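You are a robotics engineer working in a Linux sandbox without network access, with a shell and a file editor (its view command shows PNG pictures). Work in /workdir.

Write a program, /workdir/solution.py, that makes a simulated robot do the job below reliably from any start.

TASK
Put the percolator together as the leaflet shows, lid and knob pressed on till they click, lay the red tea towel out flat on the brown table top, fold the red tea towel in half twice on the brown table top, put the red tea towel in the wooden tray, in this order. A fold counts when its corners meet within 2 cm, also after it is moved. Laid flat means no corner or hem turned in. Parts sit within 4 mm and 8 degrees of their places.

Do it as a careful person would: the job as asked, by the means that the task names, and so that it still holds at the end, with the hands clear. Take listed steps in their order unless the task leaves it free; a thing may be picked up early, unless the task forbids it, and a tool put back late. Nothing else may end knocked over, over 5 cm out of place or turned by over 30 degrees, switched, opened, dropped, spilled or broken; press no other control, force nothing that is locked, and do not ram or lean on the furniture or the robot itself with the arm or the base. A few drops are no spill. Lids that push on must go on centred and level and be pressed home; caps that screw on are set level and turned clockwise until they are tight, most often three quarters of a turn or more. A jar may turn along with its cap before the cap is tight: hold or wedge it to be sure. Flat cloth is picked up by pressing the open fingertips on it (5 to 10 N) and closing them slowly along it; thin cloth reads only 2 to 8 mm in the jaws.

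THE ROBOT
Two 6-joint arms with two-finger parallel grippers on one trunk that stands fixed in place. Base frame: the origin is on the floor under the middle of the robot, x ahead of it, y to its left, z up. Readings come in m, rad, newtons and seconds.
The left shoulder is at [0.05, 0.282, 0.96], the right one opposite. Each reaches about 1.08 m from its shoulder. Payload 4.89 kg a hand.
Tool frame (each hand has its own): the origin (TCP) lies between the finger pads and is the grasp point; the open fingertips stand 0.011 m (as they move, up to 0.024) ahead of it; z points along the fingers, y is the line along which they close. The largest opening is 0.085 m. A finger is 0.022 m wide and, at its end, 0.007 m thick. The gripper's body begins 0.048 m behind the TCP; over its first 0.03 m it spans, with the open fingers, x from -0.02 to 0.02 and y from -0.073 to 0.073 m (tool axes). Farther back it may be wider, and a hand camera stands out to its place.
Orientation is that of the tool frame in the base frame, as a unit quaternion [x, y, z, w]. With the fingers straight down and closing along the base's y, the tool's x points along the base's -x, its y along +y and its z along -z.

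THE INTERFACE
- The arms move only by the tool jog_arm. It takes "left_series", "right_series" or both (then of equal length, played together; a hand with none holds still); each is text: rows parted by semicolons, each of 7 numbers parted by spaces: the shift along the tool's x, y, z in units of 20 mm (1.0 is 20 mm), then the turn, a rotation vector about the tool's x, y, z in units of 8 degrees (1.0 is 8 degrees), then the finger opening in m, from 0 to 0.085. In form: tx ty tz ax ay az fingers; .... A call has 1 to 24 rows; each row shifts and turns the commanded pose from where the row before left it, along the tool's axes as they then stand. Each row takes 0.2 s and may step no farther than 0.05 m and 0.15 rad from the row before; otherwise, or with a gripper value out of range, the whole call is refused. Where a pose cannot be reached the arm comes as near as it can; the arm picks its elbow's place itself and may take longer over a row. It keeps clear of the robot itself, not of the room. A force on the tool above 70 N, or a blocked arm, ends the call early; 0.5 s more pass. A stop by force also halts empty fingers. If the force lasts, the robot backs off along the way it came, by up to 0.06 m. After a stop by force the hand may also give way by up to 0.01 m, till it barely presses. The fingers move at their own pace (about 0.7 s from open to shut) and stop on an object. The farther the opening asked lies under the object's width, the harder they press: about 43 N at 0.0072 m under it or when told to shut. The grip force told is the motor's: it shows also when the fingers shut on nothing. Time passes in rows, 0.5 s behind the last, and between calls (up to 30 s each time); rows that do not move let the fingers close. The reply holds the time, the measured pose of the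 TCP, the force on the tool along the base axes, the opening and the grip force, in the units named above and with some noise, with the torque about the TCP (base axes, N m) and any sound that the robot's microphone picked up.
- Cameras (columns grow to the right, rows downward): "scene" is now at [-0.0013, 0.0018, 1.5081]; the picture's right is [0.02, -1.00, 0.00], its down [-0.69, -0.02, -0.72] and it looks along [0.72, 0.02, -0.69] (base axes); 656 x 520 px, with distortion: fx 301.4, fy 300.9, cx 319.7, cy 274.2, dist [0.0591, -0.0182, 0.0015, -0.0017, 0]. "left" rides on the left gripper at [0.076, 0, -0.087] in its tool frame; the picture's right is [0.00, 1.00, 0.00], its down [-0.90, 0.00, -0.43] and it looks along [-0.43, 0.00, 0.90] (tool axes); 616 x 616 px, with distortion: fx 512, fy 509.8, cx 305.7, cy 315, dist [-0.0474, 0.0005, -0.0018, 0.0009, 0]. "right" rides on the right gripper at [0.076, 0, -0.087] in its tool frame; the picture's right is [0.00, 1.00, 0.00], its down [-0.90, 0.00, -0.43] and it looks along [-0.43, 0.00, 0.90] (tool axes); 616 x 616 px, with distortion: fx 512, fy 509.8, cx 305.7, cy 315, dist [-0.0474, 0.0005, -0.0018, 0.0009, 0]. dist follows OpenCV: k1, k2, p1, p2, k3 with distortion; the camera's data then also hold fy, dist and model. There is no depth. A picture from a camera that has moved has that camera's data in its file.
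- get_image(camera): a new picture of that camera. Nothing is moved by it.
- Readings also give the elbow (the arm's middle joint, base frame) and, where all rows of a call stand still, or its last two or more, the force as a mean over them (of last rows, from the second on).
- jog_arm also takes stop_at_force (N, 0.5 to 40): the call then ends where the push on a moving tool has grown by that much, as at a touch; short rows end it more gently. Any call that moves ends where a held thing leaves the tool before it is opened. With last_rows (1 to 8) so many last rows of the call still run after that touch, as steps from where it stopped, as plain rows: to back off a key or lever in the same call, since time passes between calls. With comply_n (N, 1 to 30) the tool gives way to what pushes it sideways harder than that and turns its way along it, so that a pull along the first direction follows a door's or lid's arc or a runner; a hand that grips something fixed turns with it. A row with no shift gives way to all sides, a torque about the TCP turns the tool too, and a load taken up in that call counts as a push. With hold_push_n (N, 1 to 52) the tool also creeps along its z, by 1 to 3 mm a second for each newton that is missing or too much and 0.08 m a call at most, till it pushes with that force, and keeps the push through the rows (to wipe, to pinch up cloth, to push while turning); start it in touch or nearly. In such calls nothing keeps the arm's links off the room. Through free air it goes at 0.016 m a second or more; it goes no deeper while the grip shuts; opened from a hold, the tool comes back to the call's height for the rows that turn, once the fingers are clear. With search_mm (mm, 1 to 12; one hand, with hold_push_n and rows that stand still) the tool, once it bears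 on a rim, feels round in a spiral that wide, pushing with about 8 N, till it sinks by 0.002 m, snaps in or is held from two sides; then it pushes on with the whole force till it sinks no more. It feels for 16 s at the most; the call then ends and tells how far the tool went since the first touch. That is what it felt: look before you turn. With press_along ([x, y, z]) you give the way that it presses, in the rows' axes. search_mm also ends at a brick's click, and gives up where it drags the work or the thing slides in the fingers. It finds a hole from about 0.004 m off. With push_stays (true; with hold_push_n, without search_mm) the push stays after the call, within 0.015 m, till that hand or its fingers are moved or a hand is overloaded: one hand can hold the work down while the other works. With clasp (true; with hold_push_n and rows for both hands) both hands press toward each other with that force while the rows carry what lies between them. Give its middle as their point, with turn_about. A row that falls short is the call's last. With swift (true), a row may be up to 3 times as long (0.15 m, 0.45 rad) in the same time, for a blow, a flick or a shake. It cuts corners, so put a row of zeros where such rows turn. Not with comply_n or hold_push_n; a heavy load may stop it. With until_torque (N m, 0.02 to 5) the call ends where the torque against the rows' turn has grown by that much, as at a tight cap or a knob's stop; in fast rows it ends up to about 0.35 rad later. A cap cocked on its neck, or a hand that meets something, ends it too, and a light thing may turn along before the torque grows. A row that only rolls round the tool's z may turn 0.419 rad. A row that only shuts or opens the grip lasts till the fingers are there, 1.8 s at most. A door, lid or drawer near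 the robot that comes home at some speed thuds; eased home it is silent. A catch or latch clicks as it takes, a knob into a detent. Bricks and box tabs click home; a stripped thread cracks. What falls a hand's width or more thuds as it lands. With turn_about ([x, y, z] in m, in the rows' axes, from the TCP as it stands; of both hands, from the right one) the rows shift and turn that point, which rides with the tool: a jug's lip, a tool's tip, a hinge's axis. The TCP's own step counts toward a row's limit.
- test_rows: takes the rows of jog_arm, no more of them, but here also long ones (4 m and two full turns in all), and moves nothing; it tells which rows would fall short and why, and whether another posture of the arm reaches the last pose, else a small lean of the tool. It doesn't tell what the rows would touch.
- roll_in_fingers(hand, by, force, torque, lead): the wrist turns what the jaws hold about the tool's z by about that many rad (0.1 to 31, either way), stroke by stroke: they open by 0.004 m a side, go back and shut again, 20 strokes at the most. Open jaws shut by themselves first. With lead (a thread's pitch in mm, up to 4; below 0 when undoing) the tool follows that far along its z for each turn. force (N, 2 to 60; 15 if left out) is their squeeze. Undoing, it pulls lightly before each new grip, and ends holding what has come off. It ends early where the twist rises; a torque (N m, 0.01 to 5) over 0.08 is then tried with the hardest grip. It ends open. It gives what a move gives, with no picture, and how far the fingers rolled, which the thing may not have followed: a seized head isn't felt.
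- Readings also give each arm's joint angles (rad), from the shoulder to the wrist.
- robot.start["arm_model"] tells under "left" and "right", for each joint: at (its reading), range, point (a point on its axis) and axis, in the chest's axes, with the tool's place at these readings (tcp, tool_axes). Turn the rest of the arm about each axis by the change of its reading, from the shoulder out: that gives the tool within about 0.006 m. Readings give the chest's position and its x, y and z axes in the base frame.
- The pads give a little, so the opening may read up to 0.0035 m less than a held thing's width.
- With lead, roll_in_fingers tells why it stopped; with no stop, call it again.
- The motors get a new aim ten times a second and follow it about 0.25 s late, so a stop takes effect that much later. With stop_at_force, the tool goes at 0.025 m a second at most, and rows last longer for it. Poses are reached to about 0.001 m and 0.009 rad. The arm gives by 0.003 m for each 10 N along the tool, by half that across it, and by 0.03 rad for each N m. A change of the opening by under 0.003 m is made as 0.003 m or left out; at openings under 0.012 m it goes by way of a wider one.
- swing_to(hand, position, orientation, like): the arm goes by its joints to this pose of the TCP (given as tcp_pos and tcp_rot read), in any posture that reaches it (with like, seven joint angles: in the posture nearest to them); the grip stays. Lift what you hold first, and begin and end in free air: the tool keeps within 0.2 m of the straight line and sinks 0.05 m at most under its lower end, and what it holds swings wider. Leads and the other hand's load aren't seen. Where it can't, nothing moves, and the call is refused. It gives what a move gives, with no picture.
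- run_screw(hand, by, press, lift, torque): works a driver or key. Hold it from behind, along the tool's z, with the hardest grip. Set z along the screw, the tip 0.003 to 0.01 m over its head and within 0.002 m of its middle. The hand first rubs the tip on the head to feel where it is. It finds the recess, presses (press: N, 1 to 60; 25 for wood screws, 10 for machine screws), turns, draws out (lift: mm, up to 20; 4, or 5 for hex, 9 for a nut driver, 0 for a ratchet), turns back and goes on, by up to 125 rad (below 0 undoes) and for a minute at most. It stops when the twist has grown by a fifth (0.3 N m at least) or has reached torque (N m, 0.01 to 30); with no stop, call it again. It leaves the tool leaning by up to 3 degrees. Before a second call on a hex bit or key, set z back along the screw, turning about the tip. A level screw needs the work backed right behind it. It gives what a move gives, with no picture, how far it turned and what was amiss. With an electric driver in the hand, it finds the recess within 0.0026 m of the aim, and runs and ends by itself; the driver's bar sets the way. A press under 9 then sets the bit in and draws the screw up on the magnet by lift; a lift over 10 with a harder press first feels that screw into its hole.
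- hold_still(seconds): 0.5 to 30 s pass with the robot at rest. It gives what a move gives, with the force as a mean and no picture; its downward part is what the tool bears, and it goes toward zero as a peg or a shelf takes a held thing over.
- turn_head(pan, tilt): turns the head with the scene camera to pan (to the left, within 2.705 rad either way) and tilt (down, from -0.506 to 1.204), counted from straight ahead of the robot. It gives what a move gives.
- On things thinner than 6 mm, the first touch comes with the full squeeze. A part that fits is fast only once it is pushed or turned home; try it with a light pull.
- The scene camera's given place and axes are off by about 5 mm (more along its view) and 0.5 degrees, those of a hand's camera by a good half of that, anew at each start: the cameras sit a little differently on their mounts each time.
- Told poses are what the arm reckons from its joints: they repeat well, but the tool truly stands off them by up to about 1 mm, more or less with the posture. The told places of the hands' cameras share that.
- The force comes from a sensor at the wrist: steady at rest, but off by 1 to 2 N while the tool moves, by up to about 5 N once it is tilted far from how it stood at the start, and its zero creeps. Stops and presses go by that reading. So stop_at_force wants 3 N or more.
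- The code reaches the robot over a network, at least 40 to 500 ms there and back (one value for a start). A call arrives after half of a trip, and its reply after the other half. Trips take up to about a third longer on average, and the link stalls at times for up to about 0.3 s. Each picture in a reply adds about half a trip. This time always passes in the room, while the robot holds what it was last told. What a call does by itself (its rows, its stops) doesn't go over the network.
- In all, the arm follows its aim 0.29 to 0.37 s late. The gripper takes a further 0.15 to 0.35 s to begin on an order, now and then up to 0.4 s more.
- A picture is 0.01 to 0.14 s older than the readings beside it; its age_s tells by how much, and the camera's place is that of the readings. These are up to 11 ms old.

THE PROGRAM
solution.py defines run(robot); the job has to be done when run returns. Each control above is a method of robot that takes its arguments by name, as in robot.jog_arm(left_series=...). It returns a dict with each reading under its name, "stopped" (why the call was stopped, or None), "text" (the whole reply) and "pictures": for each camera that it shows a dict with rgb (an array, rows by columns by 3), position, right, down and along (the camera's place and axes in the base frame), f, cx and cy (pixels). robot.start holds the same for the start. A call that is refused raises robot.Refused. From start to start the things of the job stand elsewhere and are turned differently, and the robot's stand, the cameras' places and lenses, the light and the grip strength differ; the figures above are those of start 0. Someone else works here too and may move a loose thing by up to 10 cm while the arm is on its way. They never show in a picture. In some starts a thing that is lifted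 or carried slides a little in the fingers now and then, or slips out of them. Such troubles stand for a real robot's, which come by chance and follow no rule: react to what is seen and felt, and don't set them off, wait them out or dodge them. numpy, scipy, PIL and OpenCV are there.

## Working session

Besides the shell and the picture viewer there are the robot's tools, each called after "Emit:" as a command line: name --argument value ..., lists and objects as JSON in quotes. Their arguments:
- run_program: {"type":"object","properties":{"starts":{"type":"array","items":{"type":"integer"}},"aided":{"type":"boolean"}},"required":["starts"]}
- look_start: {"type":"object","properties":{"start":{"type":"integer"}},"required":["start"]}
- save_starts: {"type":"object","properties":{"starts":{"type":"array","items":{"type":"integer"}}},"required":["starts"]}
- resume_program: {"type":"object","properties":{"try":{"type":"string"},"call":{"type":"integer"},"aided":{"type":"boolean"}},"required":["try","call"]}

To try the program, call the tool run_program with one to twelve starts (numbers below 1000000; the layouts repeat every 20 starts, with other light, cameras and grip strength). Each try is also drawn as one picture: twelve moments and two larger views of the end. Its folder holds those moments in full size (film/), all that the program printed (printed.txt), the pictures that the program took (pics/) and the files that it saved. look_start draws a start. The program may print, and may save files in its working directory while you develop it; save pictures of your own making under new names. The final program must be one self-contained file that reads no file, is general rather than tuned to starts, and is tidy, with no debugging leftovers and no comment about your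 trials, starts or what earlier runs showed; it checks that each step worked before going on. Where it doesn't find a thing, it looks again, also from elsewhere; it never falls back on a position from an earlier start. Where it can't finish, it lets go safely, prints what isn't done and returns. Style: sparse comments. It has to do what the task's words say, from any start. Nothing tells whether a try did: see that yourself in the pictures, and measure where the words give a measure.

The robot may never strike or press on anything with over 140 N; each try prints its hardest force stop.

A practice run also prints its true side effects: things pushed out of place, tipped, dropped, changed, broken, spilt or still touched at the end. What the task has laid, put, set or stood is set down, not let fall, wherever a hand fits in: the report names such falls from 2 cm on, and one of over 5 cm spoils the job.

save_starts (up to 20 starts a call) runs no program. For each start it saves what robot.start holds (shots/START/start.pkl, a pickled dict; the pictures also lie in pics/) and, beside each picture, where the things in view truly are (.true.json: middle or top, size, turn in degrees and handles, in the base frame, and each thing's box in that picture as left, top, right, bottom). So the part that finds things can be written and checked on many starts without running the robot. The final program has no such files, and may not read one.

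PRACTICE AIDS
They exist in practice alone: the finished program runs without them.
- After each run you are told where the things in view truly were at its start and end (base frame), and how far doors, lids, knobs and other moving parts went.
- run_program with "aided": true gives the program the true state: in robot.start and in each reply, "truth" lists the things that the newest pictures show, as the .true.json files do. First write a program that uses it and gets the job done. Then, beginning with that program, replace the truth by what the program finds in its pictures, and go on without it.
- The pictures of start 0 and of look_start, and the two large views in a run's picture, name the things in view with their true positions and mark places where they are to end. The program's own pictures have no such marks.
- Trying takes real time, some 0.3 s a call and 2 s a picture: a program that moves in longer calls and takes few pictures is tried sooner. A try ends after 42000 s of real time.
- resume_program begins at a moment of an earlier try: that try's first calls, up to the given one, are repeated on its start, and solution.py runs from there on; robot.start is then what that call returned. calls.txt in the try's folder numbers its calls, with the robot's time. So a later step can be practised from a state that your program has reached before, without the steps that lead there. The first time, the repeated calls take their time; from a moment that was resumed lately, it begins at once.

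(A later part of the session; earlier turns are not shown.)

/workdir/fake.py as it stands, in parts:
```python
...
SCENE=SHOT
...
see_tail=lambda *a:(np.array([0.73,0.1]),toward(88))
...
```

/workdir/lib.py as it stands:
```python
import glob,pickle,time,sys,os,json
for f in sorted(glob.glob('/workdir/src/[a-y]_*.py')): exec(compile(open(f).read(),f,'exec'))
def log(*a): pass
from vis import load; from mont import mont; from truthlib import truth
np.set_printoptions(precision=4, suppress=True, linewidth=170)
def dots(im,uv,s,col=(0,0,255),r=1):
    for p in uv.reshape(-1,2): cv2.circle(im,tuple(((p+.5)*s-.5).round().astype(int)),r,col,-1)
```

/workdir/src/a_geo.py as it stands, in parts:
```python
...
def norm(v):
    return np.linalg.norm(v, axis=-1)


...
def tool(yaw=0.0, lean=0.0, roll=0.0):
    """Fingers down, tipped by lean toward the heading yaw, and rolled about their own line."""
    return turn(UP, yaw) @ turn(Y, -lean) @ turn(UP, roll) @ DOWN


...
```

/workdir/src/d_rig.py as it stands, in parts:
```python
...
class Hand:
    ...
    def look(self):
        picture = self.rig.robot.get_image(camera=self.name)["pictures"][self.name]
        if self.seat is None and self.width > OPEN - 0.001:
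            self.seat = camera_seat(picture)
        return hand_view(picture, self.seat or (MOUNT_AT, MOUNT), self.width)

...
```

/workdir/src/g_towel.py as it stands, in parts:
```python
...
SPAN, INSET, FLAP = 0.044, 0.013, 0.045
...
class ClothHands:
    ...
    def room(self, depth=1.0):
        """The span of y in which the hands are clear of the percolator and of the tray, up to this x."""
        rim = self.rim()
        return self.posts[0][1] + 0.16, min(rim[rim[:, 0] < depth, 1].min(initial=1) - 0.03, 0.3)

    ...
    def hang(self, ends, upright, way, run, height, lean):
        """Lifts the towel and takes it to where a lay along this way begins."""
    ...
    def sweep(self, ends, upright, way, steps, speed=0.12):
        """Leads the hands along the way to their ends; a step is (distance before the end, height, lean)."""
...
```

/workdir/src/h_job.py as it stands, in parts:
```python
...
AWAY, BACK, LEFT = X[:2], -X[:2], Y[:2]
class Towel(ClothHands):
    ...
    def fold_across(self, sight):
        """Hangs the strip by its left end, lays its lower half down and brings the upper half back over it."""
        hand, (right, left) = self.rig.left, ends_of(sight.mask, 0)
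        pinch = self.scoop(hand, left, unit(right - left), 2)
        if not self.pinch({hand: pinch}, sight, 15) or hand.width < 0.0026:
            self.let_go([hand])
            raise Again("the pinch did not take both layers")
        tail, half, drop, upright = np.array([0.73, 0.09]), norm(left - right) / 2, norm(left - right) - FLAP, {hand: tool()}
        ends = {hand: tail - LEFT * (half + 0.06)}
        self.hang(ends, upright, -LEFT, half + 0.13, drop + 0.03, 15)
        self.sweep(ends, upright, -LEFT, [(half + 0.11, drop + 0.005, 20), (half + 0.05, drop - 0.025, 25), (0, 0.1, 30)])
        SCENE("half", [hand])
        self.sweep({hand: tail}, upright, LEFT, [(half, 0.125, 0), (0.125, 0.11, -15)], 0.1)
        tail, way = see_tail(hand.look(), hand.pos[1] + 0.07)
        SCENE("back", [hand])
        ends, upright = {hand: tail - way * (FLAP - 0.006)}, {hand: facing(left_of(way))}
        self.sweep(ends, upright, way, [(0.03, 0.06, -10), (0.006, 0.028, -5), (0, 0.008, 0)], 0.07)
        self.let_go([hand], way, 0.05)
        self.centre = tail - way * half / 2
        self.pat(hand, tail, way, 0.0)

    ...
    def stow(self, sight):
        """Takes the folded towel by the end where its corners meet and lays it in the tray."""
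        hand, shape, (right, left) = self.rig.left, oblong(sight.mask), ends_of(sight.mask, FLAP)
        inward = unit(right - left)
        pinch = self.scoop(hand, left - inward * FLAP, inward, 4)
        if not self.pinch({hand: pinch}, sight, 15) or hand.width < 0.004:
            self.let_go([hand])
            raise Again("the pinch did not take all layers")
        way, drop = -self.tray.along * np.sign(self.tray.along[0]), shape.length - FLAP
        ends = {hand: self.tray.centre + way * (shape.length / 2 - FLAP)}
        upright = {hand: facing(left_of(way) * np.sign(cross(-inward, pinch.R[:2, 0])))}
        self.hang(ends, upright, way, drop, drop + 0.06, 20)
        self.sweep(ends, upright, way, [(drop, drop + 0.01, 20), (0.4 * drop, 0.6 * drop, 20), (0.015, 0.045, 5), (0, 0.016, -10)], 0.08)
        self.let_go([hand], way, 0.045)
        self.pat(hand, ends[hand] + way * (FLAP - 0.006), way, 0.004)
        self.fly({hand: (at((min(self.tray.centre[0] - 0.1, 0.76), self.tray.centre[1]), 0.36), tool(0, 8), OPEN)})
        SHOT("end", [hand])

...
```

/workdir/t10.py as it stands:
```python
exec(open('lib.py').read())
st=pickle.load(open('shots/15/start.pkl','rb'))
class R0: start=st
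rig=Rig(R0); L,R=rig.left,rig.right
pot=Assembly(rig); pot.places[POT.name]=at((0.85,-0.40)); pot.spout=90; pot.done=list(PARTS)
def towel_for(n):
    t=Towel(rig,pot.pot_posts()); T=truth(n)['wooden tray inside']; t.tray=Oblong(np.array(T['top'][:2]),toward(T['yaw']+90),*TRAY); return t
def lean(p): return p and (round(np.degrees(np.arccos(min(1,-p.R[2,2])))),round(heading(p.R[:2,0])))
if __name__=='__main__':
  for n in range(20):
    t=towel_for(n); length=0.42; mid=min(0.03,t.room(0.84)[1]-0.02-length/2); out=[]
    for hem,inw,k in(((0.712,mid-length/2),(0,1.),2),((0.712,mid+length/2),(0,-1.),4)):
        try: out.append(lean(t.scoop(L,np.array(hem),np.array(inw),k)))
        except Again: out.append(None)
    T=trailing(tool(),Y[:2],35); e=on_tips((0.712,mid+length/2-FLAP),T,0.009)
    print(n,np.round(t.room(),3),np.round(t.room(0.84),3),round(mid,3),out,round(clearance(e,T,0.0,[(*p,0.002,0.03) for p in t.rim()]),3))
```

```bash
cd /workdir && cat fake.py && cat dev/dbg.py dev/x4.py dev/r2.py res.py mk.sh lg.sh tp.py
```

```text
# kinematic stand-in for the robot: catches code errors, over-long rows and poses out of reach
exec(open('t10.py').read().split("if __name__")[0])
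class Fake:
    class Refused(Exception): pass
    def __init__(s): s.start=dict(st); s.r=dict(st); s.t=0; s.bad=[]; s.grab=0.007; s.low=(9,)
    def jog_arm(s,**kw):
        text=''
        for h in(L,R):
            if h.name+'_series' not in kw: continue
            rows=kw[h.name+'_series']
            if not rows: continue
            p=np.array(s.r[h.name+'_tcp_pos'],float); M=Rot.from_quat(s.r[h.name+'_tcp_rot']).as_matrix(); q=np.array(s.r[h.name+'_joint angles'],float)
            rows=[np.array(r.split(),float) for r in rows.split(';')]; assert len(rows)<=24
            for r in rows:
                assert norm(r[:3])*0.02<=0.05 and np.radians(norm(r[3:6])*8)<=0.15 and 0<=r[6]<=0.085,r
                p=p+M@r[:3]*0.02; M=M@Rot.from_rotvec(r[3:6]*8,degrees=True).as_matrix()
                k=h.chain.solve(p,M,q[h.chain.used])
                if k is None: s.bad.append((h.name,p.round(3).tolist(),round(np.degrees(np.arccos(min(1,-M[2,2]))))))
                else: q[h.chain.used]=k
                s.low=min(s.low,(round(float(clearance(p,M,r[6],s.posts)),3),h.name,p.round(3).tolist(),round(heading(M[:2,0]))))
            s.r.update({h.name+'_tcp_pos':p,h.name+'_tcp_rot':Rot.from_matrix(M).as_quat(),h.name+'_joint angles':q,h.name+'_width':r[6] or s.grab})
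        s.t+=0.2*len(rows)+0.5
        if kw.get('stop_at_force')==4 and 'left_series' in kw and 'right_series' in kw and norm(s.r['left_tcp_pos']-s.r['right_tcp_pos'])>s.taut: return dict(s.r,text='',stopped='force')
        return dict(s.r,text=text,stopped=None)
    def hold_still(s,seconds): return dict(s.r,text='',stopped=None)
    def get_image(s,camera): return {'pictures':st['pictures']}
def SHOT(*a): pass
SCENE=SHOT
def TRUTH(*a): pass
has_moved=lambda *a:False
see_tail=lambda *a:(np.array([0.73,0.1]),toward(88))
def rect(c,l,w,yaw=90):
    m=np.zeros(PLAN_SIZE,np.uint8); k=corners_of(Oblong(np.array(c),toward(yaw),l,w)); cv2.fillPoly(m,[((k-PLAN_AT)*1000)[:,::-1].round().astype(np.int32)],1)
    tips=[Tip(k[i],[unit(k[i-1]-k[i]),unit(k[(i+1)%4]-k[i])],90,0.5) for i in range(4)]
    return Sight(m>0,np.ones(PLAN_SIZE,bool),True,np.array(c),tips,[])
def trial(n,name,fn,taut=0.36):
    f=Fake(); f.taut=taut; rig.robot=f; rig.reply=f.r; L.asked=R.asked=OPEN; t=towel_for(n); f.posts=t.posts+[(*p,0.002,0.03) for p in t.rim()]
    try: r=fn(t)
    except (Again,Trouble) as e: r=repr(e)
    print(n,name,r,'t=%.0f'%f.t,f.low,len(f.bad),f.bad[:1],f.bad[-1:])
if __name__=='__main__':
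  for n in map(int,sys.argv[1:]):
    t=towel_for(n); m=min(0.03,t.room(0.84)[1]-0.23); m2=min(0,t.room()[1]-0.2)
    trial(n,'fold1',lambda t:t.fold_lengthwise(rect((0.775,m2),0.415,0.275)))
    trial(n,'fold2',lambda t:t.fold_across(rect((0.71,m),0.415,0.137)))
    trial(n,'stow',lambda t:t.stow(rect((0.71,m+0.1),0.21,0.137)))
    trial(n,'near',lambda t:t.take_pair(rect((0.775,m2),0.415,0.275)))
    def far(t): t.doubted=[np.array([0.64,m2+y]) for y in(-0.2,0.2)]; return t.take_pair(rect((0.775,m2),0.415,0.275))
    trial(n,'far',far,0.4)
    for y in (0.1,-0.1):
        def first(t):
            s=rect((0.78,y),0.2,0.1,100); t.take_first(s); h=t.holders[0]; t.overlook(t.centre); return h.name,t.take_second(rect((0.76,-0.1*h.side-0.03),0.2,0.1,70))
        trial(n,'first',first,0.4)
    trial(n,'drag',lambda t:t.drag(rect((0.88,0.12),0.2,0.15)))


np.set_printoptions(precision=4, suppress=True, linewidth=200)
_log = open('log.txt', 'w')
_state = {}
def log(*a): print('%5.1f' % _state.get('time', 0), *a, file=_log, flush=True)
_N={'pot':'percolator pot','pump stem':'pump stem','basket':'grounds basket','spreader disc':'spreader disc','lid':'percolator lid','knob':'lid knob'}
def TRUTH(s):
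    t=_state.get('truth',{}).get(_N.get(getattr(s,'name',None),s))
    return t and {k:t[k] for k in(('own_corners','lies_open','top_z') if 'own_corners' in t else ('centre','tilt','foot_top_z')) if k in t}
class Spy:
    def __init__(s, robot): s._r=robot; s.start=robot.start; s.Refused=robot.Refused; s.n=0
    def __getattr__(s, k):
        f=getattr(s._r,k)
        def g(**kw):
            r=f(**kw); s.n+=1
            if 'time' in r: _state['time']=r['time']
            for t in r.get('truth') or []: _state.setdefault('truth',{})[t['name']]=t
            if k=='get_image': log('  pic',s.n,kw['camera'])
            else:
                ex=[l[:160] for l in r['text'].split('\n') if l and not l.startswith(('left_','right_','time','chest','head','left joints','right joints'))]
                if ex: log('  !!',s.n,ex)
            return r
        return g
def SHOT(what, hands):
    for h in hands: h.look()
    log(what, [(h.pos, round(h.width * 1000, 1), h.force.round(0)) for h in hands], TRUTH("red tea towel"), MEET())
def SCENE(what, hands):
    hands=list(hands); hands[0].rig.scene()
    log(what, [(h.pos, round(h.width * 1000, 1)) for h in hands], TRUTH("red tea towel"), MEET())
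def MEET():
    t=TRUTH("red tea towel")
    if not t: return ''
    k=np.array(t['own_corners']); d=norm(k[:,None]-k)[np.triu_indices(4,1)]
    return 'MEET %s'%np.sort(d*1000).round().astype(int) if d.min()<0.04 else ''
def run(robot):
    rig, pot, towel = resumed(robot)
    towel.centre=np.array([0.714,0.03])
    for step in (towel.fold_across, towel.stow):
        for k in range(2):
            try:
                step(towel.survey()); break
            except Again as e: log('AGAIN', e)
        else: return
def run(robot):
    rig=Rig(Spy(robot))
    try:
        pot=Assembly(rig); pot.run(); home=pot.make_room()
        log('STATE',pot.places[POT.name].tolist(),pot.spout)
        towel=Towel(rig,pot.pot_posts()); towel.find_tray(); towel.spread()
    except Trouble as e: print(e)
# res.py RUN devfile : builds solution.py for resume_program (embeds arm model, camera seats, pot and tray)
import sys,re
exec(open('lib.py').read())
run='runs/'+sys.argv[1]; n=int(run.split('start')[-1])%20
st=pickle.load(open('shots/%d/start.pkl'%n,'rb'))
seats={c:[a.tolist() for a in camera_seat(load(run+'/pics/000_%s.png'%c))] for c in('left','right')}
L=open(run+'/log.txt').read()
pot,spout=re.search(r'STATE (\[.*\]) (\S+)',L).groups()
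T=truth(n)['wooden tray inside']
def plain(o):
    if isinstance(o,dict): return {k:plain(v) for k,v in o.items()}
    return o.tolist() if hasattr(o,'tolist') else o
pre='''
_MODEL=%r
_SEATS=%r
def resumed(robot):
    global camera_seat
    spy=Spy(robot); start=dict(robot.hold_still(seconds=0.5)); start['arm_model']=_MODEL; start['pictures']={'left':'left','right':'right'}
    spy.start=start; camera_seat=lambda c:[np.array(a) for a in _SEATS[c]]
    rig=Rig(spy)
    for h in (rig.left,rig.right): h.asked=min(OPEN,h.width) if h.width>0.009 else 0
    pot=Assembly(rig); pot.places[POT.name]=np.array(%s); pot.spout=%s; pot.done=list(PARTS)
    towel=Towel(rig,pot.pot_posts()); towel.tray=Oblong(np.array(%r),toward(%r),*TRAY); towel.centre=np.array([0.77,0.0])
    return rig,pot,towel
'''%(plain(st['arm_model']),seats,pot,spout,T['top'][:2],T['yaw']+90)
src=''.join(open(f).read() for f in sorted(glob.glob('src/[a-y]_*.py')))
open('solution.py','w').write(src+open('dev/dbg.py').read()+pre+open(sys.argv[2]).read())
#!/bin/bash
cat "$@" > /workdir/solution.py
#!/bin/bash
# lg.sh run from-pattern
sed -n "/${2:-.}/,\$p" runs/$1/log.txt | grep -v "  pic " | grep -v "force on the tool changed by as much" | sed "s/array//g; s/np.float64//g; s/'own_corners'/K/; s/'lies_open'/open/; s/'top_z'/top/; s/  */ /g; s/0\.\([0-9][0-9][0-9]\)[0-9]*/.\1/g" | cut -c1-${3:-260}
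# tp.py run [first pic call no] [scale]: montage of the towel-stage pictures
import sys,glob
from mont import mont
import cv2
run='runs/'+sys.argv[1]; lo=int(sys.argv[2]); hi=int(sys.argv[3]); sc=float(sys.argv[4]) if len(sys.argv)>4 else 0.33
fs=[f for f in sorted(glob.glob(run+'/pics/*.png')) if lo<=int(f.split('/')[-1][:3])<=hi]
mont([cv2.resize(cv2.imread(f),(616,616)) for f in fs],int(1450/(616*sc)),'v/a.png',sc,labels=[f.split('/')[-1][:-4] for f in fs])
```

```bash
cd /workdir && cat src/e_pot.py src/b_eye.py
```

```text
# Putting the percolator together

# grip: the width held; opening: the jaws before and after; tips: the fingertips' height over the part's foot;
# entry, seat: the height of its foot over the table where it meets its place and where it is home
Job = namedtuple("Job", "shape grip opening tips entry seat clicks")
JOBS = [Job(STEM, 0.008, 0.03, 0.092, 0.012, 0.004, False), Job(BASKET, 0.014, 0.026, 0.0292, 0.120, 0.065, False),
        Job(DISC, 0.016, 0.034, 0.005, 0.120, 0.103, False), Job(LID, 0.018, 0.038, 0.0195, 0.125, 0.1186, True),
        Job(KNOB, 0.03, 0.048, 0.010, 0.1476, 0.137, True)]
LID_SEAT = JOBS[3].seat


def hand_balls(width):
    """The hand as balls (x, y, z, radius) in the tool frame."""
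    y, tip = width / 2, tip_ahead(width)
    half = [(x, y + 0.004, z, 0.006) for x in (-0.006, 0.006) for z in (tip - 0.006, tip - 0.018)]
    half += [(0, y + 0.006, tip - 0.035, 0.014), (0, y + 0.018, tip - 0.052, 0.018), (0, 0.053, -0.065, 0.02), (0, 0.02, -0.068, 0.022)]
    middle = [(0, 0, -0.11, 0.045), (0, 0, -0.16, 0.045), (0.045, 0, -0.1, 0.02), (0.08, 0.012, -0.095, 0.022), (0.08, -0.012, -0.095, 0.022)]
    return np.array(half + [(x, -y, z, r) for x, y, z, r in half] + middle)


def clearance(pos, R, width, posts):
    """The least gap between the hand and upright posts (x, y, radius, height)."""
    balls, posts = hand_balls(width), np.array(posts)
    centres = (pos + balls[:, :3] @ R.T)[:, None]
    beside, above = norm(centres[..., :2] - posts[:, :2]) - posts[:, 2], centres[..., 2] - TABLE - posts[:, 3]
    return (np.hypot(np.maximum(beside, 0), np.maximum(above, 0)) - balls[:, 3:]).min()


def spout_heading(view, foot):
    red, yellow, light = chroma(view.rgb)
    dark = ((light < np.median(light) - 0.3) & (np.abs(red) < 0.2) & (np.abs(yellow) < 0.2)).astype(np.float32)
    body = View.__new__(View)
    body.__dict__.update(view.__dict__, mask=view.mask.copy())
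    body.hide(np.array([foot + [*(r * toward(a)), h] for a in range(0, 360, 15) for r, h in ((0.05, 0), (0.043, 0.125))]), 2)
    angles = np.arange(0, 360, 2)
    score = 0
    for image, outline in ((painted(view, "blue"), [(0.062, 0.078), (0.068, 0.088), (0.074, 0.1), (0.078, 0.11)]),
                           (dark, [(-0.058, 0.11), (-0.07, 0.11), (-0.078, 0.1), (-0.078, 0.08), (-0.078, 0.06), (-0.068, 0.04)])):
        uv = view.project(np.stack([foot + np.c_[r * toward(angles), np.full(len(angles), h)] for r, h in outline], 1))
        score = score + ((sample(image, uv) - 0.3) * body.sees(uv)).mean(1)
    return angles[ndi.gaussian_filter1d(score, 2, mode="wrap").argmax()]


def right_edge(view):
    """Where the table ends on the right: the wood's grain runs along y, so the first sharp change along y is its edge."""
    ys = np.arange(-0.36, -0.66, -0.002)
    uv = view.project(np.stack([*np.meshgrid(np.arange(0.66, 0.92, 0.004), ys), np.full((len(ys), 65), TABLE)], -1))
    tone, seen = sample(view.tone, uv), view.sees(uv)
    both = seen[3:] & seen[:-3]
    share = (both & (norm(tone[3:] - tone[:-3]) > 0.5)).sum(1) / np.maximum(both.sum(1), 15)
    ends = np.flatnonzero((share > 0.7) | (both.sum(1) < 15))
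    return ys[ends[0] if len(ends) else -1]


class Assembly:
    def __init__(self, rig):
        self.rig, self.hand = rig, rig.right
        self.places, self.spout, self.stem_off, self.done = {}, 0.0, np.zeros(3), []

    def pot_posts(self):
        pot = self.places[POT.name][:2]
        return [(*pot, 0.05, 0.135), (*pot, 0.016, 0.165 if KNOB in self.done else 0.135)] + [
            (*(pot + r * toward(self.spout)), 0.014, 0.122) for r in (-0.078, -0.06, 0.06, 0.078)]

    def posts(self, without):
        return self.pot_posts() + [(*self.places[s.name][:2], s.radius, s.top) for s in PARTS if s is not without and s not in self.done]

    def travel(self, pos, R, width=None, height=0.2):
        hand = self.hand
        z = max(TABLE + height, min(hand.pos[2], pos[2]))
        return hand.move((np.r_[hand.pos[:2], max(z, hand.pos[2])],), (np.r_[pos[:2], max(z, pos[2])], R, width), (pos,))

    def locate(self, view, shape, span=None):
        """Finds a thing on the table, anywhere or within span of its last place, and notes where it stands."""
        xs, ys = ((0.62, 1.05), (-0.6, 0.3)) if span is None else self.places[shape.name][:2, None] + [-span, span]
        lidded = shape is POT and LID in self.done
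        found = find_on_table(view, LID if lidded else shape, xs, ys, LID_SEAT * lidded)
        log("locate", shape.name, span, found.foot, round(found.share, 2))
        if found.share < (0.64 if span is None else 0.58):
            return None
        self.places[shape.name] = at(found.foot)
        if shape is POT and span is None:
            self.spout = spout_heading(view, at(found.foot))
        return found.foot - UP * LID_SEAT * lidded

    def survey(self, wanted):
        """Looks over the table from one place after another; gives the wanted things that it doesn't find."""
        missing = list(wanted)
        spots = [(0.7, -0.3, 0), (0.83, -0.3, 10), (0.82, -0.05, 10), (0.7, -0.04, 0), (0.7, 0.14, 0), (0.7, -0.46, 0),
                 (0.84, -0.46, 10), (0.76, -0.18, 5)]
        if wanted[0].name in self.places:
            x, y = self.places[wanted[0].name][:2]
            spots.insert(0, (np.clip(x - 0.03, 0.68, 0.84), y, 3))
        for x, y, lean in spots:
            self.travel(at((x, y), 0.31), tool(0, lean), OPEN if self.hand.asked > 0 else None)
            view = self.hand.look()
            missing = [shape for shape in missing if self.locate(view, shape) is None]
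            if not missing:
                break
        return missing

    def find(self, *wanted):
        missing = self.survey(wanted)
        if missing:
            raise Trouble("the %s was not found standing on the table" % missing[0].name)

    def held_at(self, job, foot, R):
        return foot + UP * (job.tips + tip_drop(R, job.grip))

    def plan(self, job):
        """The tool's axes for taking the part and for setting it in the pot."""
        hand, foot, pot = self.hand, self.places[job.shape.name], self.places[POT.name]
        options = []
        for lean in (10, 18, 26, 34):
            for swing in (0, 20, -20, 40, -40, 60, -60, 80, -80, 100, -100):
                R = tool(hand.bearing(foot) + swing, lean)
                gap = min(clearance(self.held_at(job, foot, R) + UP * h, R, job.opening, self.posts(job.shape)) for h in (0, 0.03, 0.06))
                options.append((lean / 10 + abs(swing) / 50 + 400 * max(0, 0.015 - gap), lean, R))
        for _, lean, R in sorted(options, key=lambda o: o[0]):
            over = tool(hand.bearing(pot), lean)
            if hand.reaches((self.held_at(job, foot, R), R), (self.held_at(job, foot + UP * 0.17, R), R),
                            (self.held_at(job, pot + UP * (max(job.entry, 0.125) + 0.05), over), over)):
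                return R, over
        raise Trouble("the %s is out of reach" % job.shape.name)

    def take(self, job):
        """Grips the part; gives the axes to carry it with and its pose in the tool, or None."""
        hand, shape = self.hand, job.shape
        R, over = self.plan(job)
        self.travel(at(self.places[shape.name], shape.top + 0.045), R, job.opening)
        foot = self.locate(hand.look(), shape, 0.02)
        if foot is None:
            return None
        grasp = self.held_at(job, foot, R)
        hand.settle(np.r_[grasp[:2], TABLE + shape.top + 0.004 + tip_drop(R, job.opening)], R)
        hand.feel(grasp)
        log("down", (hand.pos - grasp) * 1000, hand.force)
        if norm(hand.pos - grasp) < 0.003 and abs(hand.grip(0) - job.grip) < 0.005:
            return over, Pose(hand.R.T @ (foot - hand.pos), hand.R.T @ UP, 1.0)
        hand.grip(job.opening)
        return None

    def in_hand(self, view, shape, held):
        """The part's pose in the tool as the picture shows it, for it may have slid."""
        plain = shape._replace(rings=[(r, h, 0, whole) for r, h, _, whole in shape.rings])
        best = held._replace(share=0.5)
        for slant in (0, 5, -5, 11, -11):
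            T = turn(Y, slant)
            feet = view.tool_pos + (T @ held.foot + grid((-0.006, 0.006), (0, 0), (-0.003, 0.009), 0.001)) @ view.tool_R.T
            found = best_fit(view, plain, feet, 0.002, axis=view.tool_R @ T @ held.axis, shift=0.002, lift=0.002, tilt=0.04)
            if found.share > best.share:
                best = Pose(view.tool_R.T @ (found.foot - view.tool_pos), view.tool_R.T @ found.axis, found.share)
            if best.share > 0.62:
                break
        log("held", (best.foot - held.foot) * 1000, np.degrees(best.axis - held.axis), round(best.share, 2))
        return best

    def press(self, push):
        hand = self.hand
        self.rig.play({hand: [(hand.pos, hand.R, 0)] * 5}, hold_push_n=push, press_along=list(-hand.R[2]))
        log("press", push, hand.pos, hand.force, hand.width)

    def insert(self, job, R, held):
        """Brings the held part to its seat; False if it left the fingers on the way."""
        hand, shape = self.hand, job.shape
        for nudge in (0 * X, 0 * X, X, -X, Y, -Y):
            for _ in range(3):
                over = self.places[POT.name] + UP * (max(job.entry, 0.125) + 0.045) - R @ held.foot
                self.travel(over, R, height=over[2] - TABLE)
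                if abs(hand.width - job.grip) > 0.005:
                    return False
                view = hand.look()
                held = self.in_hand(view, shape, held)
                view.hide(edges_of(shape, view.tool_pos + view.tool_R @ held.foot, view.tool_R @ held.axis, view.pos)[0], 3)
                pot = self.locate(view, POT, 0.012)
                if pot is not None:
                    break
                self.find(POT)
            else:
                raise Trouble("the pot was not found")
            upright = Rot.align_vectors([UP], [R @ held.axis])[0].as_matrix() @ R
            base = pot + 0.002 * nudge + self.stem_off * (shape in (BASKET, DISC)) - upright @ held.foot
            hand.settle(base + UP * (job.entry + 0.005), upright)
            rest, snaps = hand.force[2], self.rig.snaps
            if hand.feel(base + UP * max(job.entry - 0.006, job.seat - 0.004), 0.01) and job.entry - job.seat > 0.003:
                hand.feel(base + UP * (job.seat - 0.005), 0.02)
            log("in", (hand.pos - base) * 1000, hand.force)
            if abs(hand.width - job.grip) > 0.005:
                return False
            if job.clicks:
                self.press(20)
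            if self.rig.snaps > snaps or hand.pos[2] - base[2] < job.seat + (0.004 if job.clicks else 0.008):
                for push in (35, 46) * job.clicks:
                    if self.rig.snaps == snaps:
                        self.press(push)
                hand.bear(rest + 1)
                hand.grip(job.grip + 0.008)
                hand.move((at(hand.pos, max(0.125, job.seat + shape.top) + 0.06),))
                if job.clicks and self.rig.snaps == snaps:
                    self.push_home(job)
                return True
            hand.bear(rest)
        raise Trouble("the %s would not go into its place" % shape.name)

    def push_home(self, job):
        """Presses on the part's top with the shut fingers."""
        hand, pot = self.hand, self.places[POT.name]
        R = tool(hand.bearing(pot), 10)
        top = at(pot, job.seat + job.shape.top + tip_drop(R, 0)) - R[:, 2] * [1, 1, 0] * tip_ahead(0)
        hand.move((top + UP * 0.015, R, 0))
        rest = hand.force[2]
        hand.feel(top - UP * 0.005)
        self.press(52)
        hand.bear(rest)
        hand.move((hand.pos + UP * 0.04, None, job.opening))

    def seated(self, job):
        """Looks whether the part sits in its place."""
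        view, shape = self.hand.look(), job.shape
        pot = self.places[POT.name]
        if not job.clicks:
            pot = fit_shape(view, POT, pot, lift=0.002).foot
        found = best_fit(view, shape, grid(*(pot[:2, None] + [-0.005, 0.005]), [pot[2] + job.seat] * 2, 0.0007), 0.002, lift=0.001)
        off = (found.foot - pot) * [1, 1, 0]
        log("seated", (found.foot - pot) * 1000, round(found.share, 2), TRUTH(shape))
        if shape in (STEM, BASKET) and found.share > 0.45:
            self.stem_off = off
        return found.share > (0.35 if shape is STEM else 0.5) and norm(off) < 0.005

    def fit(self, job):
        for _ in range(5):
            taken = self.take(job)
            if taken and self.insert(job, *taken):
                if self.seated(job) or self.survey([job.shape]):
                    return
            else:
                self.hand.move((at(self.hand.pos, 0.22), None, job.opening))
                self.find(job.shape, POT)
        raise Trouble("the %s is not in its place" % job.shape.name)

    def run(self):
        self.find(POT, *PARTS)
        for job in JOBS:
            log("==", job.shape.name)
            self.fit(job)
            self.done.append(job.shape)

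    def slide(self, goal):
        """Leads the finished percolator over the table by its knob, with a light pull that also tries the knob and the lid."""
        hand, job = self.hand, JOBS[-1]
        for _ in range(4):
            pot = self.places[POT.name]
            R = next((R for R in (tool(hand.bearing(pot), lean) for lean in (10, 18, 26))
                      if hand.reaches((at(pot, 0.24), R), (at(goal, 0.24), R))), tool(hand.bearing(pot), 34))
            self.travel(at(pot, 0.215), R, job.opening, 0.215)
            pot = self.locate(hand.look(), POT, 0.02)
            if pot is None:
                self.find(POT)
                continue
            grasp = self.held_at(job, pot + UP * job.seat, R)
            hand.settle(grasp + UP * 0.022, R)
            hand.feel(grasp)
            rest = hand.force[2]
            fast = abs(hand.grip(0) - job.grip) < 0.005 and hand.bear(rest - 2.5)
            log("pull", fast, hand.force, (hand.pos - grasp) * 1000)
            if fast:
                hand.shift(at(goal) - at(pot), speed=0.07)
                self.places[POT.name] = at(pot + hand.pos - grasp)
                log("slid", hand.force, (hand.pos - grasp) * 1000)
            else:
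                hand.feel(grasp - UP * 0.003)
            hand.bear(rest + 1)
            hand.grip(job.opening)
            hand.move((at(hand.pos, 0.215),))
            if not fast:
                self.push_home(job)
            elif self.locate(hand.look(), POT, 0.01) is not None and self.seated(job) and norm(self.places[POT.name] - at(goal)) < 0.015:
                return
        raise Trouble("the percolator's lid and knob don't hold")

    def make_room(self):
        """Sets the percolator aside; gives the place where it stood."""
        home = self.places[POT.name]
        self.travel(at((0.74, -0.46), 0.31), tool(), OPEN)
        edge = right_edge(self.hand.look())
        log("edge", edge)
        self.slide((min(home[0], 0.85), min(home[1], max(edge + 0.075, -0.46))))
        return home


# Cameras

MOUNT_AT = np.array([0.0764, 0.0, -0.0868])
MOUNT = turn(Y, -25.48) @ turn(UP, 90)


def sample(image, uv):
    flat = uv.reshape(-1, 2).astype(np.float32)
    grid = np.pad(flat, ((0, -len(flat) % 512), (0, 0))).reshape(-1, 512, 2)
    out = cv2.remap(image, grid, None, cv2.INTER_LINEAR, borderMode=cv2.BORDER_REPLICATE)
    return out.reshape(-1, *image.shape[2:])[:len(flat)].reshape(*uv.shape[:-1], *image.shape[2:])


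class View:
    def __init__(self, picture):
        self.rgb = np.ascontiguousarray(picture["rgb"])
        self.pos = np.array(picture["position"], float)
        self.R = Rot.from_matrix(np.array([picture[k] for k in ("right", "down", "along")], float).T).as_matrix()
        self.K = np.array([[picture["f"], 0, picture["cx"]], [0, picture.get("fy", picture["f"]), picture["cy"]], [0, 0, 1.0]])
        self.dist = np.array(picture.get("dist", np.zeros(5)), float)
        self.tone = cv2.GaussianBlur(np.sqrt(self.rgb.astype(np.float32) + 4), (0, 0), 0.8)
        self.mask = np.pad(np.full(np.subtract(self.rgb.shape[:2], 6), 255, np.uint8), 3)

    def project(self, points):
        c = (np.asarray(points, float) - self.pos) @ self.R
        x, y = (np.clip(c[..., i] / np.maximum(c[..., 2], 1e-3), -1.7, 1.7) for i in (0, 1))
        k1, k2, p1, p2, k3 = self.dist
        r = x * x + y * y
        near = np.minimum(r, 2.5)
        gain = 1 + near * (k1 + near * (k2 + near * k3))
        u, v = x * gain + 2 * p1 * x * y + p2 * (r + 2 * x * x), y * gain + p1 * (r + 2 * y * y) + 2 * p2 * x * y
        return np.stack([self.K[0, 0] * u + self.K[0, 2], self.K[1, 1] * v + self.K[1, 2]], -1)

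    def sees(self, uv):
        return sample(self.mask, uv) > 200

    def hide(self, points, margin=0):
        hull = cv2.convexHull(self.project(points).round().astype(np.int32))
        cv2.fillConvexPoly(self.mask, hull, 0)
        if margin:
            cv2.polylines(self.mask, [hull], True, 0, 2 * margin)

    def normals(self, points, tangents):
        uv = self.project(points)
        return uv, -left_of(unit(self.project(points + 1e-4 * tangents) - uv))

    def steps(self, uv, normals, polarity, span=0.7):
        d = sample(self.tone, uv + normals * span) - sample(self.tone, uv - normals * span)
        return np.where(polarity == 0, np.sqrt((d * d).mean(-1)), np.maximum(0, polarity * d.mean(-1)))


def fit_edges(view, model, guess, spread, reaches=(5, 3, 1.5, 1.5)):
    """Moves a model's edges (points, tangents, polarities) onto the picture's; gives its parameters and the share found."""
    x, spread, share = np.array(guess, float), np.array(spread, float), 0.0
    for reach in reaches:
        points, tangents, polarity = model(x)
        uv, n = view.normals(points, tangents)
        off = np.arange(-reach - 0.5, reach + 0.51, 0.5)
        s = view.steps(uv[:, None] + off[:, None] * n[:, None], n[:, None], polarity[:, None])
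        peak = (s[:, 1:-1] >= s[:, :-2]) & (s[:, 1:-1] > s[:, 2:])
        i, k = np.arange(len(s)), (peak * s[:, 1:-1] * np.exp(-0.5 * (off[1:-1] / reach) ** 2)).argmax(1) + 1
        before, top, after = s[i, k - 1], s[i, k], s[i, k + 1]
        seen = view.sees(uv)
        good = seen & peak[i, k - 1] & (top > 0.2)
        if good.sum() < 8:
            return x, 0.0
        aim = uv + (off[k] + 0.25 * good * (before - after) / np.minimum(before - 2 * top + after, -1e-6))[:, None] * n

        def miss(y):
            return ((view.project(model(y)[0]) - aim) * n).sum(1)

        J = np.stack([(miss(x + e * 1e-3) - miss(x)) * 1e3 for e in np.diag(spread)], 1)
        for _ in range(6):
            r = miss(x)
            w = good * np.minimum(top, 0.8) / (1 + (r / (0.35 * reach)) ** 2) ** 2
            x = x - spread * np.linalg.solve(J.T @ (J * w[:, None]) + np.eye(len(x)), J.T @ (w * r) + (x - guess) / spread)
        share = (good & (np.abs(miss(x)) < 1.0)).sum() / max(seen.sum(), 0.4 * len(seen))
    return x, share


def pad_edges():
    """The edges of the open finger pads, in the tool frame."""
    face, joint, back, near, far, tip, heel, nose = 0.0425, 0.04397, 0.04909, 0.011, -0.01086, 0.01093, -0.0265, 0.00913
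    lines = [((near, joint, -0.0245), (near, joint, 0.004), -1, 16), ((near, back, 0.004), (near, back, -0.0245), 0, 16),
             ((far, face, -0.0245), (far, face, 0.004), 1, 16), ((-0.005, face, tip), (0.005, face, tip), 1, 8),
             ((near, 0.048, heel), (near, 0.045, heel), -1, 8), ((0.01, 0.0435, nose), (0.01, 0.048, nose), 0, 8)]
    rows = [(*(p * [1, side, 1]), *(unit(np.subtract(b, a)) * [1, side, 1]), polarity * side)
            for side in (1, -1) for a, b, polarity, count in lines for p in np.linspace(a, b, count)]
    return np.array(rows)[:, :3], np.array(rows)[:, 3:6], np.array(rows)[:, 6]


def camera_seat(picture):
    """Where the hand's camera truly sits on the tool, from where it sees the open pads; None if they don't show well."""
    view = View(picture)
    view.pos, view.R = MOUNT_AT, MOUNT
    points, tangents, polarity = pad_edges()
    grid = np.arange(-0.0108, 0.011, 0.0006)
    shifts = np.stack(np.meshgrid(grid, grid, grid[::2]), -1).reshape(-1, 3)
    _, n = view.normals(points, tangents)
    score = np.minimum(view.steps(view.project(points[::3] + shifts[:, None]), n[::3], polarity[::3], 2.0), 1.2).mean(1)
    x, share = fit_edges(view, lambda y: (Rot.from_rotvec(y[3:]).apply(points) + y[:3], tangents, polarity),
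                         np.r_[shifts[score.argmax()], 0, -0.0032, 0], [0.01] * 3 + [0.005] * 3)
    back = turn(Y, -0.18) @ Rot.from_rotvec(-x[3:]).as_matrix()
    return (back @ (MOUNT_AT - x[:3]), back @ MOUNT) if share > 0.75 else None


def box(xs, ys, zs):
    return np.array([(x, y, z) for x in xs for y in ys for z in zs])


def hand_view(picture, seat, width):
    view = View(picture)
    view.tool_R = view.R @ MOUNT.T
    view.tool_pos = view.pos - view.tool_R @ MOUNT_AT
    view.pos, view.R = view.tool_pos + view.tool_R @ seat[0], view.tool_R @ seat[1]
    y, tip = width / 2, tip_ahead(width)
    pad = box((-0.011, 0.011), (y, y + 0.0066), (tip - 0.002, tip - 0.038))
    link = np.vstack([box((-0.007, 0.007), (y + 0.006, y + 0.013), [tip - 0.007]),
                      box((-0.013, 0.013), (y + 0.002, y + 0.016), (tip - 0.036, tip - 0.07))])
    knuckle = np.vstack([box((-0.014, 0.014), (y + 0.01, y + 0.033), [tip - 0.045]), box((-0.014, 0.014), (y + 0.01, 0.07), [-0.058])])
    for side in (1, -1):
        for piece in (pad, link, knuckle):
            view.hide(view.tool_pos + (piece * [1, side, 1]) @ view.tool_R.T, 4)
    return view


def chroma(rgb, blur=1.0):
    x = np.log(cv2.GaussianBlur(rgb.astype(np.float32), (0, 0), blur) + 4)
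    return x[..., 0] - x[..., 1], x[..., 1] - x[..., 2], x.mean(2)
```

```bash
cd /workdir && python3 - <<'E'
import re
s=open('src/h_job.py').read()
old=s[s.index("        tail, half, drop, upright = np.array([0.73, 0.09])"):s.index("        SCENE(\"back\", [hand])")]
new='''        tail, upright = np.array([0.72, min(0.14, self.room(0.82)[1] - 0.05)]), {hand: tool()}
        half, drop = norm(left - right) / 2, norm(left - right) - FLAP
        ends = {hand: tail - LEFT * (half + 0.04)}
        self.hang(ends, upright, -LEFT, half + 0.11, drop + 0.03, 5)
        self.sweep(ends, upright, -LEFT, [(half + 0.09, drop + 0.005, 5), (half + 0.03, drop - 0.025, 5), (0, 0.125, 10)])
        SCENE("half", [hand])
        self.sweep({hand: tail}, upright, LEFT, [(half, 0.13, -5), (0.125, 0.11, -15)], 0.1)
        tail, way = see_tail(hand.look(), hand.pos[1] + 0.07) or (tail, LEFT)
'''
s=s.replace(old,new)
open('src/h_job.py','w').write(s)
s=open('src/h_job.py').read().replace("hand.width < 0.004:","hand.width < 0.0033:")
open('src/h_job.py','w').write(s)
E
python3 fake.py 15 16 9 0 3 2>&1 | grep -E "fold2|stow|Error|line"
```

```text
15 fold2 None t=44 (0.031, 'left', [0.71, 0.222, 0.768], -180) 0 [] []
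15 stow None t=44 (0.03, 'left', [0.724, 0.427, 0.785], -86) 0 [] []
16 fold2 None t=45 (0.084, 'left', [0.71, 0.132, 0.768], -180) 0 [] []
16 stow None t=45 (0.03, 'left', [0.824, 0.329, 0.785], -64) 0 [] []
9 fold2 None t=45 (0.015, 'left', [0.71, 0.152, 0.768], -180) 0 [] []
9 stow None t=44 (0.015, 'left', [0.71, 0.15, 0.769], -180) 0 [] []
0 fold2 None t=44 (0.057, 'left', [0.71, 0.222, 0.768], -180) 0 [] []
0 stow None t=44 (0.03, 'left', [0.761, 0.454, 0.785], -89) 0 [] []
3 fold2 None t=44 (0.024, 'left', [0.709, 0.18, 0.768], -180) 0 [] []
3 stow None t=44 (0.024, 'left', [0.709, 0.179, 0.769], -180) 0 [] []
```

```bash
cd /workdir && python3 res.py 010_start55 dev/x4.py
```

```text
(no output)
```

Emit:
resume_program --try "019_start55" --call 194 --aided true

```text
start 55: the program ran to its end; ended at 478 s after 70 calls; force stops 0; side effects: none; picture: runs/024_start55/film.png
truly, at the start (base frame, m): percolator pot middle [0.802, -0.204, 0.802], turned 174.0 degrees; pump stem middle [0.657, 0.053, 0.798], turned -151.0 degrees; grounds basket middle [0.888, -0.45, 0.759], turned -70.0 degrees; spreader disc middle [0.685, -0.053, 0.747], turned 28.0 degrees; percolator lid middle [0.725, -0.394, 0.754], turned 33.0 degrees; lid knob middle [0.671, -0.207, 0.753], turned -172.0 degrees; red tea towel middle [0.901, 0.158, 0.759], its own corners [[0.801, 0.152, 0.741], [0.894, 0.202, 0.741], [1.053, 0.233, 0.741], [0.909, 0.085, 0.741]], 28% lying open; brown table top top [0.91, 0.1, 0.74], turned -90.0 degrees; wooden tray inside top [0.802, 0.432, 0.744], turned -86.0 degrees
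truly, at the end (base frame, m): percolator pot middle [0.802, -0.459, 0.802], turned 173.0 degrees; percolator lid middle [0.804, -0.46, 0.873], turned 46.0 degrees; lid knob middle [0.804, -0.46, 0.89], turned -177.0 degrees; red tea towel middle [0.802, 0.426, 0.753], its own corners [[0.852, 0.467, 0.747], [0.686, 0.462, 0.745], [0.691, 0.472, 0.75], [0.693, 0.475, 0.75]], 26% lying open; brown table top top [0.91, 0.1, 0.74], turned -90.0 degrees; wooden tray inside top [0.802, 0.432, 0.744], turned -86.0 degrees; wooden tray middle [0.802, 0.432, 0.755], turned -86.0 degrees
```

```bash
cd /workdir && ./lg.sh 024_start55 . 300; ls runs/024_start55/pics | tr '\n' ' '
```

```text
357.1 sight True [.715 .032] [([.641, .237], 91, (0.76)), ([.643, -.175], 86, (0.58)), ([.774, .243], 94, (0.54)), ([0.78, -.179], 84, (0.5))] {K: [[.773, -.176, .752], [.771, -.174, .741], [.771, .243, .741], [.773, .237, .741]], open: 0.52, top: .756}
361.0 moved? 0.0 0.1 0.32 11263 1482
363.5 over [(([.712, .221, .767]), 52.4, ([-0., -1., 1.]))] {K: [[.773, -.176, .752], [.771, -.174, .741], [.771, .243, .741], [.773, .237, .741]], open: 0.52, top: .756} MEET [ 6 11 411 413 417 419]
369.1 level [(2.2)] [(0.1)]
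376.7 shut [(([.713 , .203, .765]), 7.2, ([-2., 7., 14.]))] {K: [[.776, -.166, .753], [.775, -.164, .741], [.764, 0.23, .743], [.765, 0.23, .757]], open: 0.47, top: .769} MEET [ 12 14 394 394 396 396]
378.6 lifted [(([.711, .200, .773]), 6.8, ([-1., -1., -1.]))] {K: [[.776, -.166, .753], [.775, -.164, .741], [.763, .221, .745], [.764, .225, .761]], open: 0.47, top: .776} MEET [ 12 17 385 387 390 391]
384.1 hung [(([.718, .208, 1.1648]), 6.8)] {K: [[.794, .175, .766], [.772, .211, .754], [.774, .226, 1.136], [.774, 0.23, 1.147]], open: 0.05, top: 1.162} MEET [ 12 44 374 382 385 393]
389.2 half [(([ .722, -.112, .890]), 6.8)] {K: [[.797, .179, .741], [.753, .213, .741], [.778, -.094, 0.86], [.779, -0.09, .873]], open: 0.4, top: .892} MEET [ 14 56 298 300 330 332]
392.1 tail [.697 .207] 97.19923363836593 .112
392.1 back [(([.720, .009, .875]), 6.8)] {K: [[.797, .179, .741], [.753, .213, .741], [.775, .033, 0.85], [.775, .034, .861]], open: 0.33, top: 0.88} MEET [ 11 56 184 189 212 217]
397.0 down [(([.702, .167, .772]), 6.8, ([-0., -1., 1.]))] {K: [[.797, 0.18, .741], [.752, .214, .741], [.753, .191, .744], [.753, .197, .752]], open: 0.28, top: .775} MEET [10 20 23 45 48 56]
399.3 opened [(([.699, .192, .772]), 50.4, ([-1., -0., 0.]))] {K: [[.797, 0.18, .741], [.752, .214, .741], [.754, .192, .743], [.756, .201, .763]], open: 0.29, top: .771} MEET [22 22 26 45 51 56]
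401.6 unpatted [(([.698, .193, .827]), 50.4, ([0., 0., 0.]))] {K: [[.797, 0.18, .741], [.752, .214, .741], [.754, .192, .743], [.756, .201, .763]], open: 0.29, top: .771} MEET [22 22 26 45 51 56]
409.6 patted [(([.699, .190, .803]), 29.6, ([ 0., -0., -0.]))] {K: [[.797, 0.18, .741], [.752, .214, .741], [.748, .196, .746], [.754, .202, .759]], open: 0.29, top: .767} MEET [16 19 22 52 52 56]
416.2 patted [(([.699, .192, .790]), 85.2, ([-0., 0., -0.]))] {K: [[.797, 0.18, .741], [.752, .214, .741], [.746, .201, .755], [.757, .203, 0.75]], open: 0.29, top: .763} MEET [12 15 20 47 56 57]
420.2 sight True [.712 .101] [([.644, -.006], 94, (0.56)), ([0.8, 0.18], 91, (0.34)), ([.789, -.007], 79, (-0.05)), ([.629, .189], 119, (-1.35)), ([0.75, .214], 122, (-1.54))] {K: [[.797, 0.18, .741], [.752, .214, .741], [.746, .201, .755], [.757, .203, 0.75]], open: 0.29, top: .763}
424.4 moved? 0.0 0.1 0.31 12303 2009
427.0 over [(([.714 , .193, .768]), 52.4, ([-0., 1., 0.]))] {K: [[.797, 0.18, .741], [.752, .214, .741], [.746, .201, .756], [.757, .203, .751]], open: 0.29, top: .763} MEET [12 16 21 47 56 57]
432.5 level [(3.1)] [(0.2)]
440.7 shut [(([.714, .175, .766]), 4.0, ([-2., 2., 17.]))] {K: [[.797, 0.19, .741], [.739, .186, .742], [.754, .171, .761], [0.75, .165, .787]], open: 0.27, top: .787} MEET [27 28 51 51 58 70]
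442.6 lifted [(([.713, .174 , .773]), 4.0, ([ 0., -1., -0.]))] {K: [[.793, .187, .741], [.742, .182, .746], [.752, 0.17, .769], [.748, .163, .794]], open: 0.26, top: .794} MEET [26 28 51 52 52 74]
449.7 hung [(([.903, .440, 1.0001]), 4.0)] {K: [[.917, .481, .807], [.894, .467, .972], [.907, .481, .995], [.917, .482, 1.013]], open: 0.11, top: 1.013} MEET [ 21 30 49 167 188 206]
455.0 down [(([.740, .426, .782]), 4.0, ([0., 0., 2.]))] {K: [[.854, .467, .747], [.718, .455, 0.76], [.738, .467, .777], [.765, .457, .791]], open: 0.22, top: .791} MEET [ 29 32 56 100 120 137]
457.3 opened [(([.717, .425, .785]), 44.8, ([0., 0., 0.]))] {K: [[.852, .467, .747], [.687, 0.46, .745], [.693, 0.47, .753], [.695, .473, .752]], open: 0.25, top: .772} MEET [ 4 14 17 157 159 165]
459.6 unpatted [(([.727, .426, .839]), 44.8, ([-1., -0., -0.]))] {K: [[.852, .467, .747], [.687, 0.46, .745], [.693, 0.47, .753], [.695, .473, .752]], open: 0.25, top: .773} MEET [ 4 14 17 157 159 165]
468.0 patted [(([.714, .426, .806]), 29.6, ([-0., -0., -0.]))] {K: [[.852, .467, .747], [.687, .461, .745], [.693, .471, .752], [.695, .473, .752]], open: 0.25, top: .767} MEET [ 3 14 16 157 159 165]
474.8 patted [(([.712, .425, .793]), 85.2, ([-1., -0., 0.]))] {K: [[.852, .467, .747], [.686, .462, .745], [.691, .472, 0.75], [.693, .475, 0.75]], open: 0.26, top: .767} MEET [ 4 12 16 159 161 166]
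477.7 end [(([.702, .432, 1.1003]), 85.2, ([ 0., -1., -0.]))] {K: [[.852, .467, .747], [.686, .462, .745], [.691, .472, 0.75], [.693, .475, 0.75]], open: 0.26, top: .767} MEET [ 4 12 16 159 161 166]
237_left.json 237_left.png 238_right.json 238_right.png 240_left.json 240_left.png 242_left.json 242_left.png 248_left.json 248_left.png 250_left.json 250_left.png 253_scene.json 253_scene.png 255_scene.json 255_scene.png 257_left.json 257_left.png 258_scene.json 258_scene.png 260_left.json 260_left.png 262_left.json 262_left.png 264_left.json 264_left.png 268_left.json 268_left.png 273_left.json 273_left.png 275_left.json 275_left.png 276_right.json 276_right.png 278_left.json 278_left.png 280_left.json 280_left.png 286_left.json 286_left.png 288_left.json 288_left.png 291_scene.json 291_scene.png 293_left.json 293_left.png 295_left.json 295_left.png 297_left.json 297_left.png 301_left.json 301_left.png 306_left.json 306_left.png 308_left.json 308_left.png 
```

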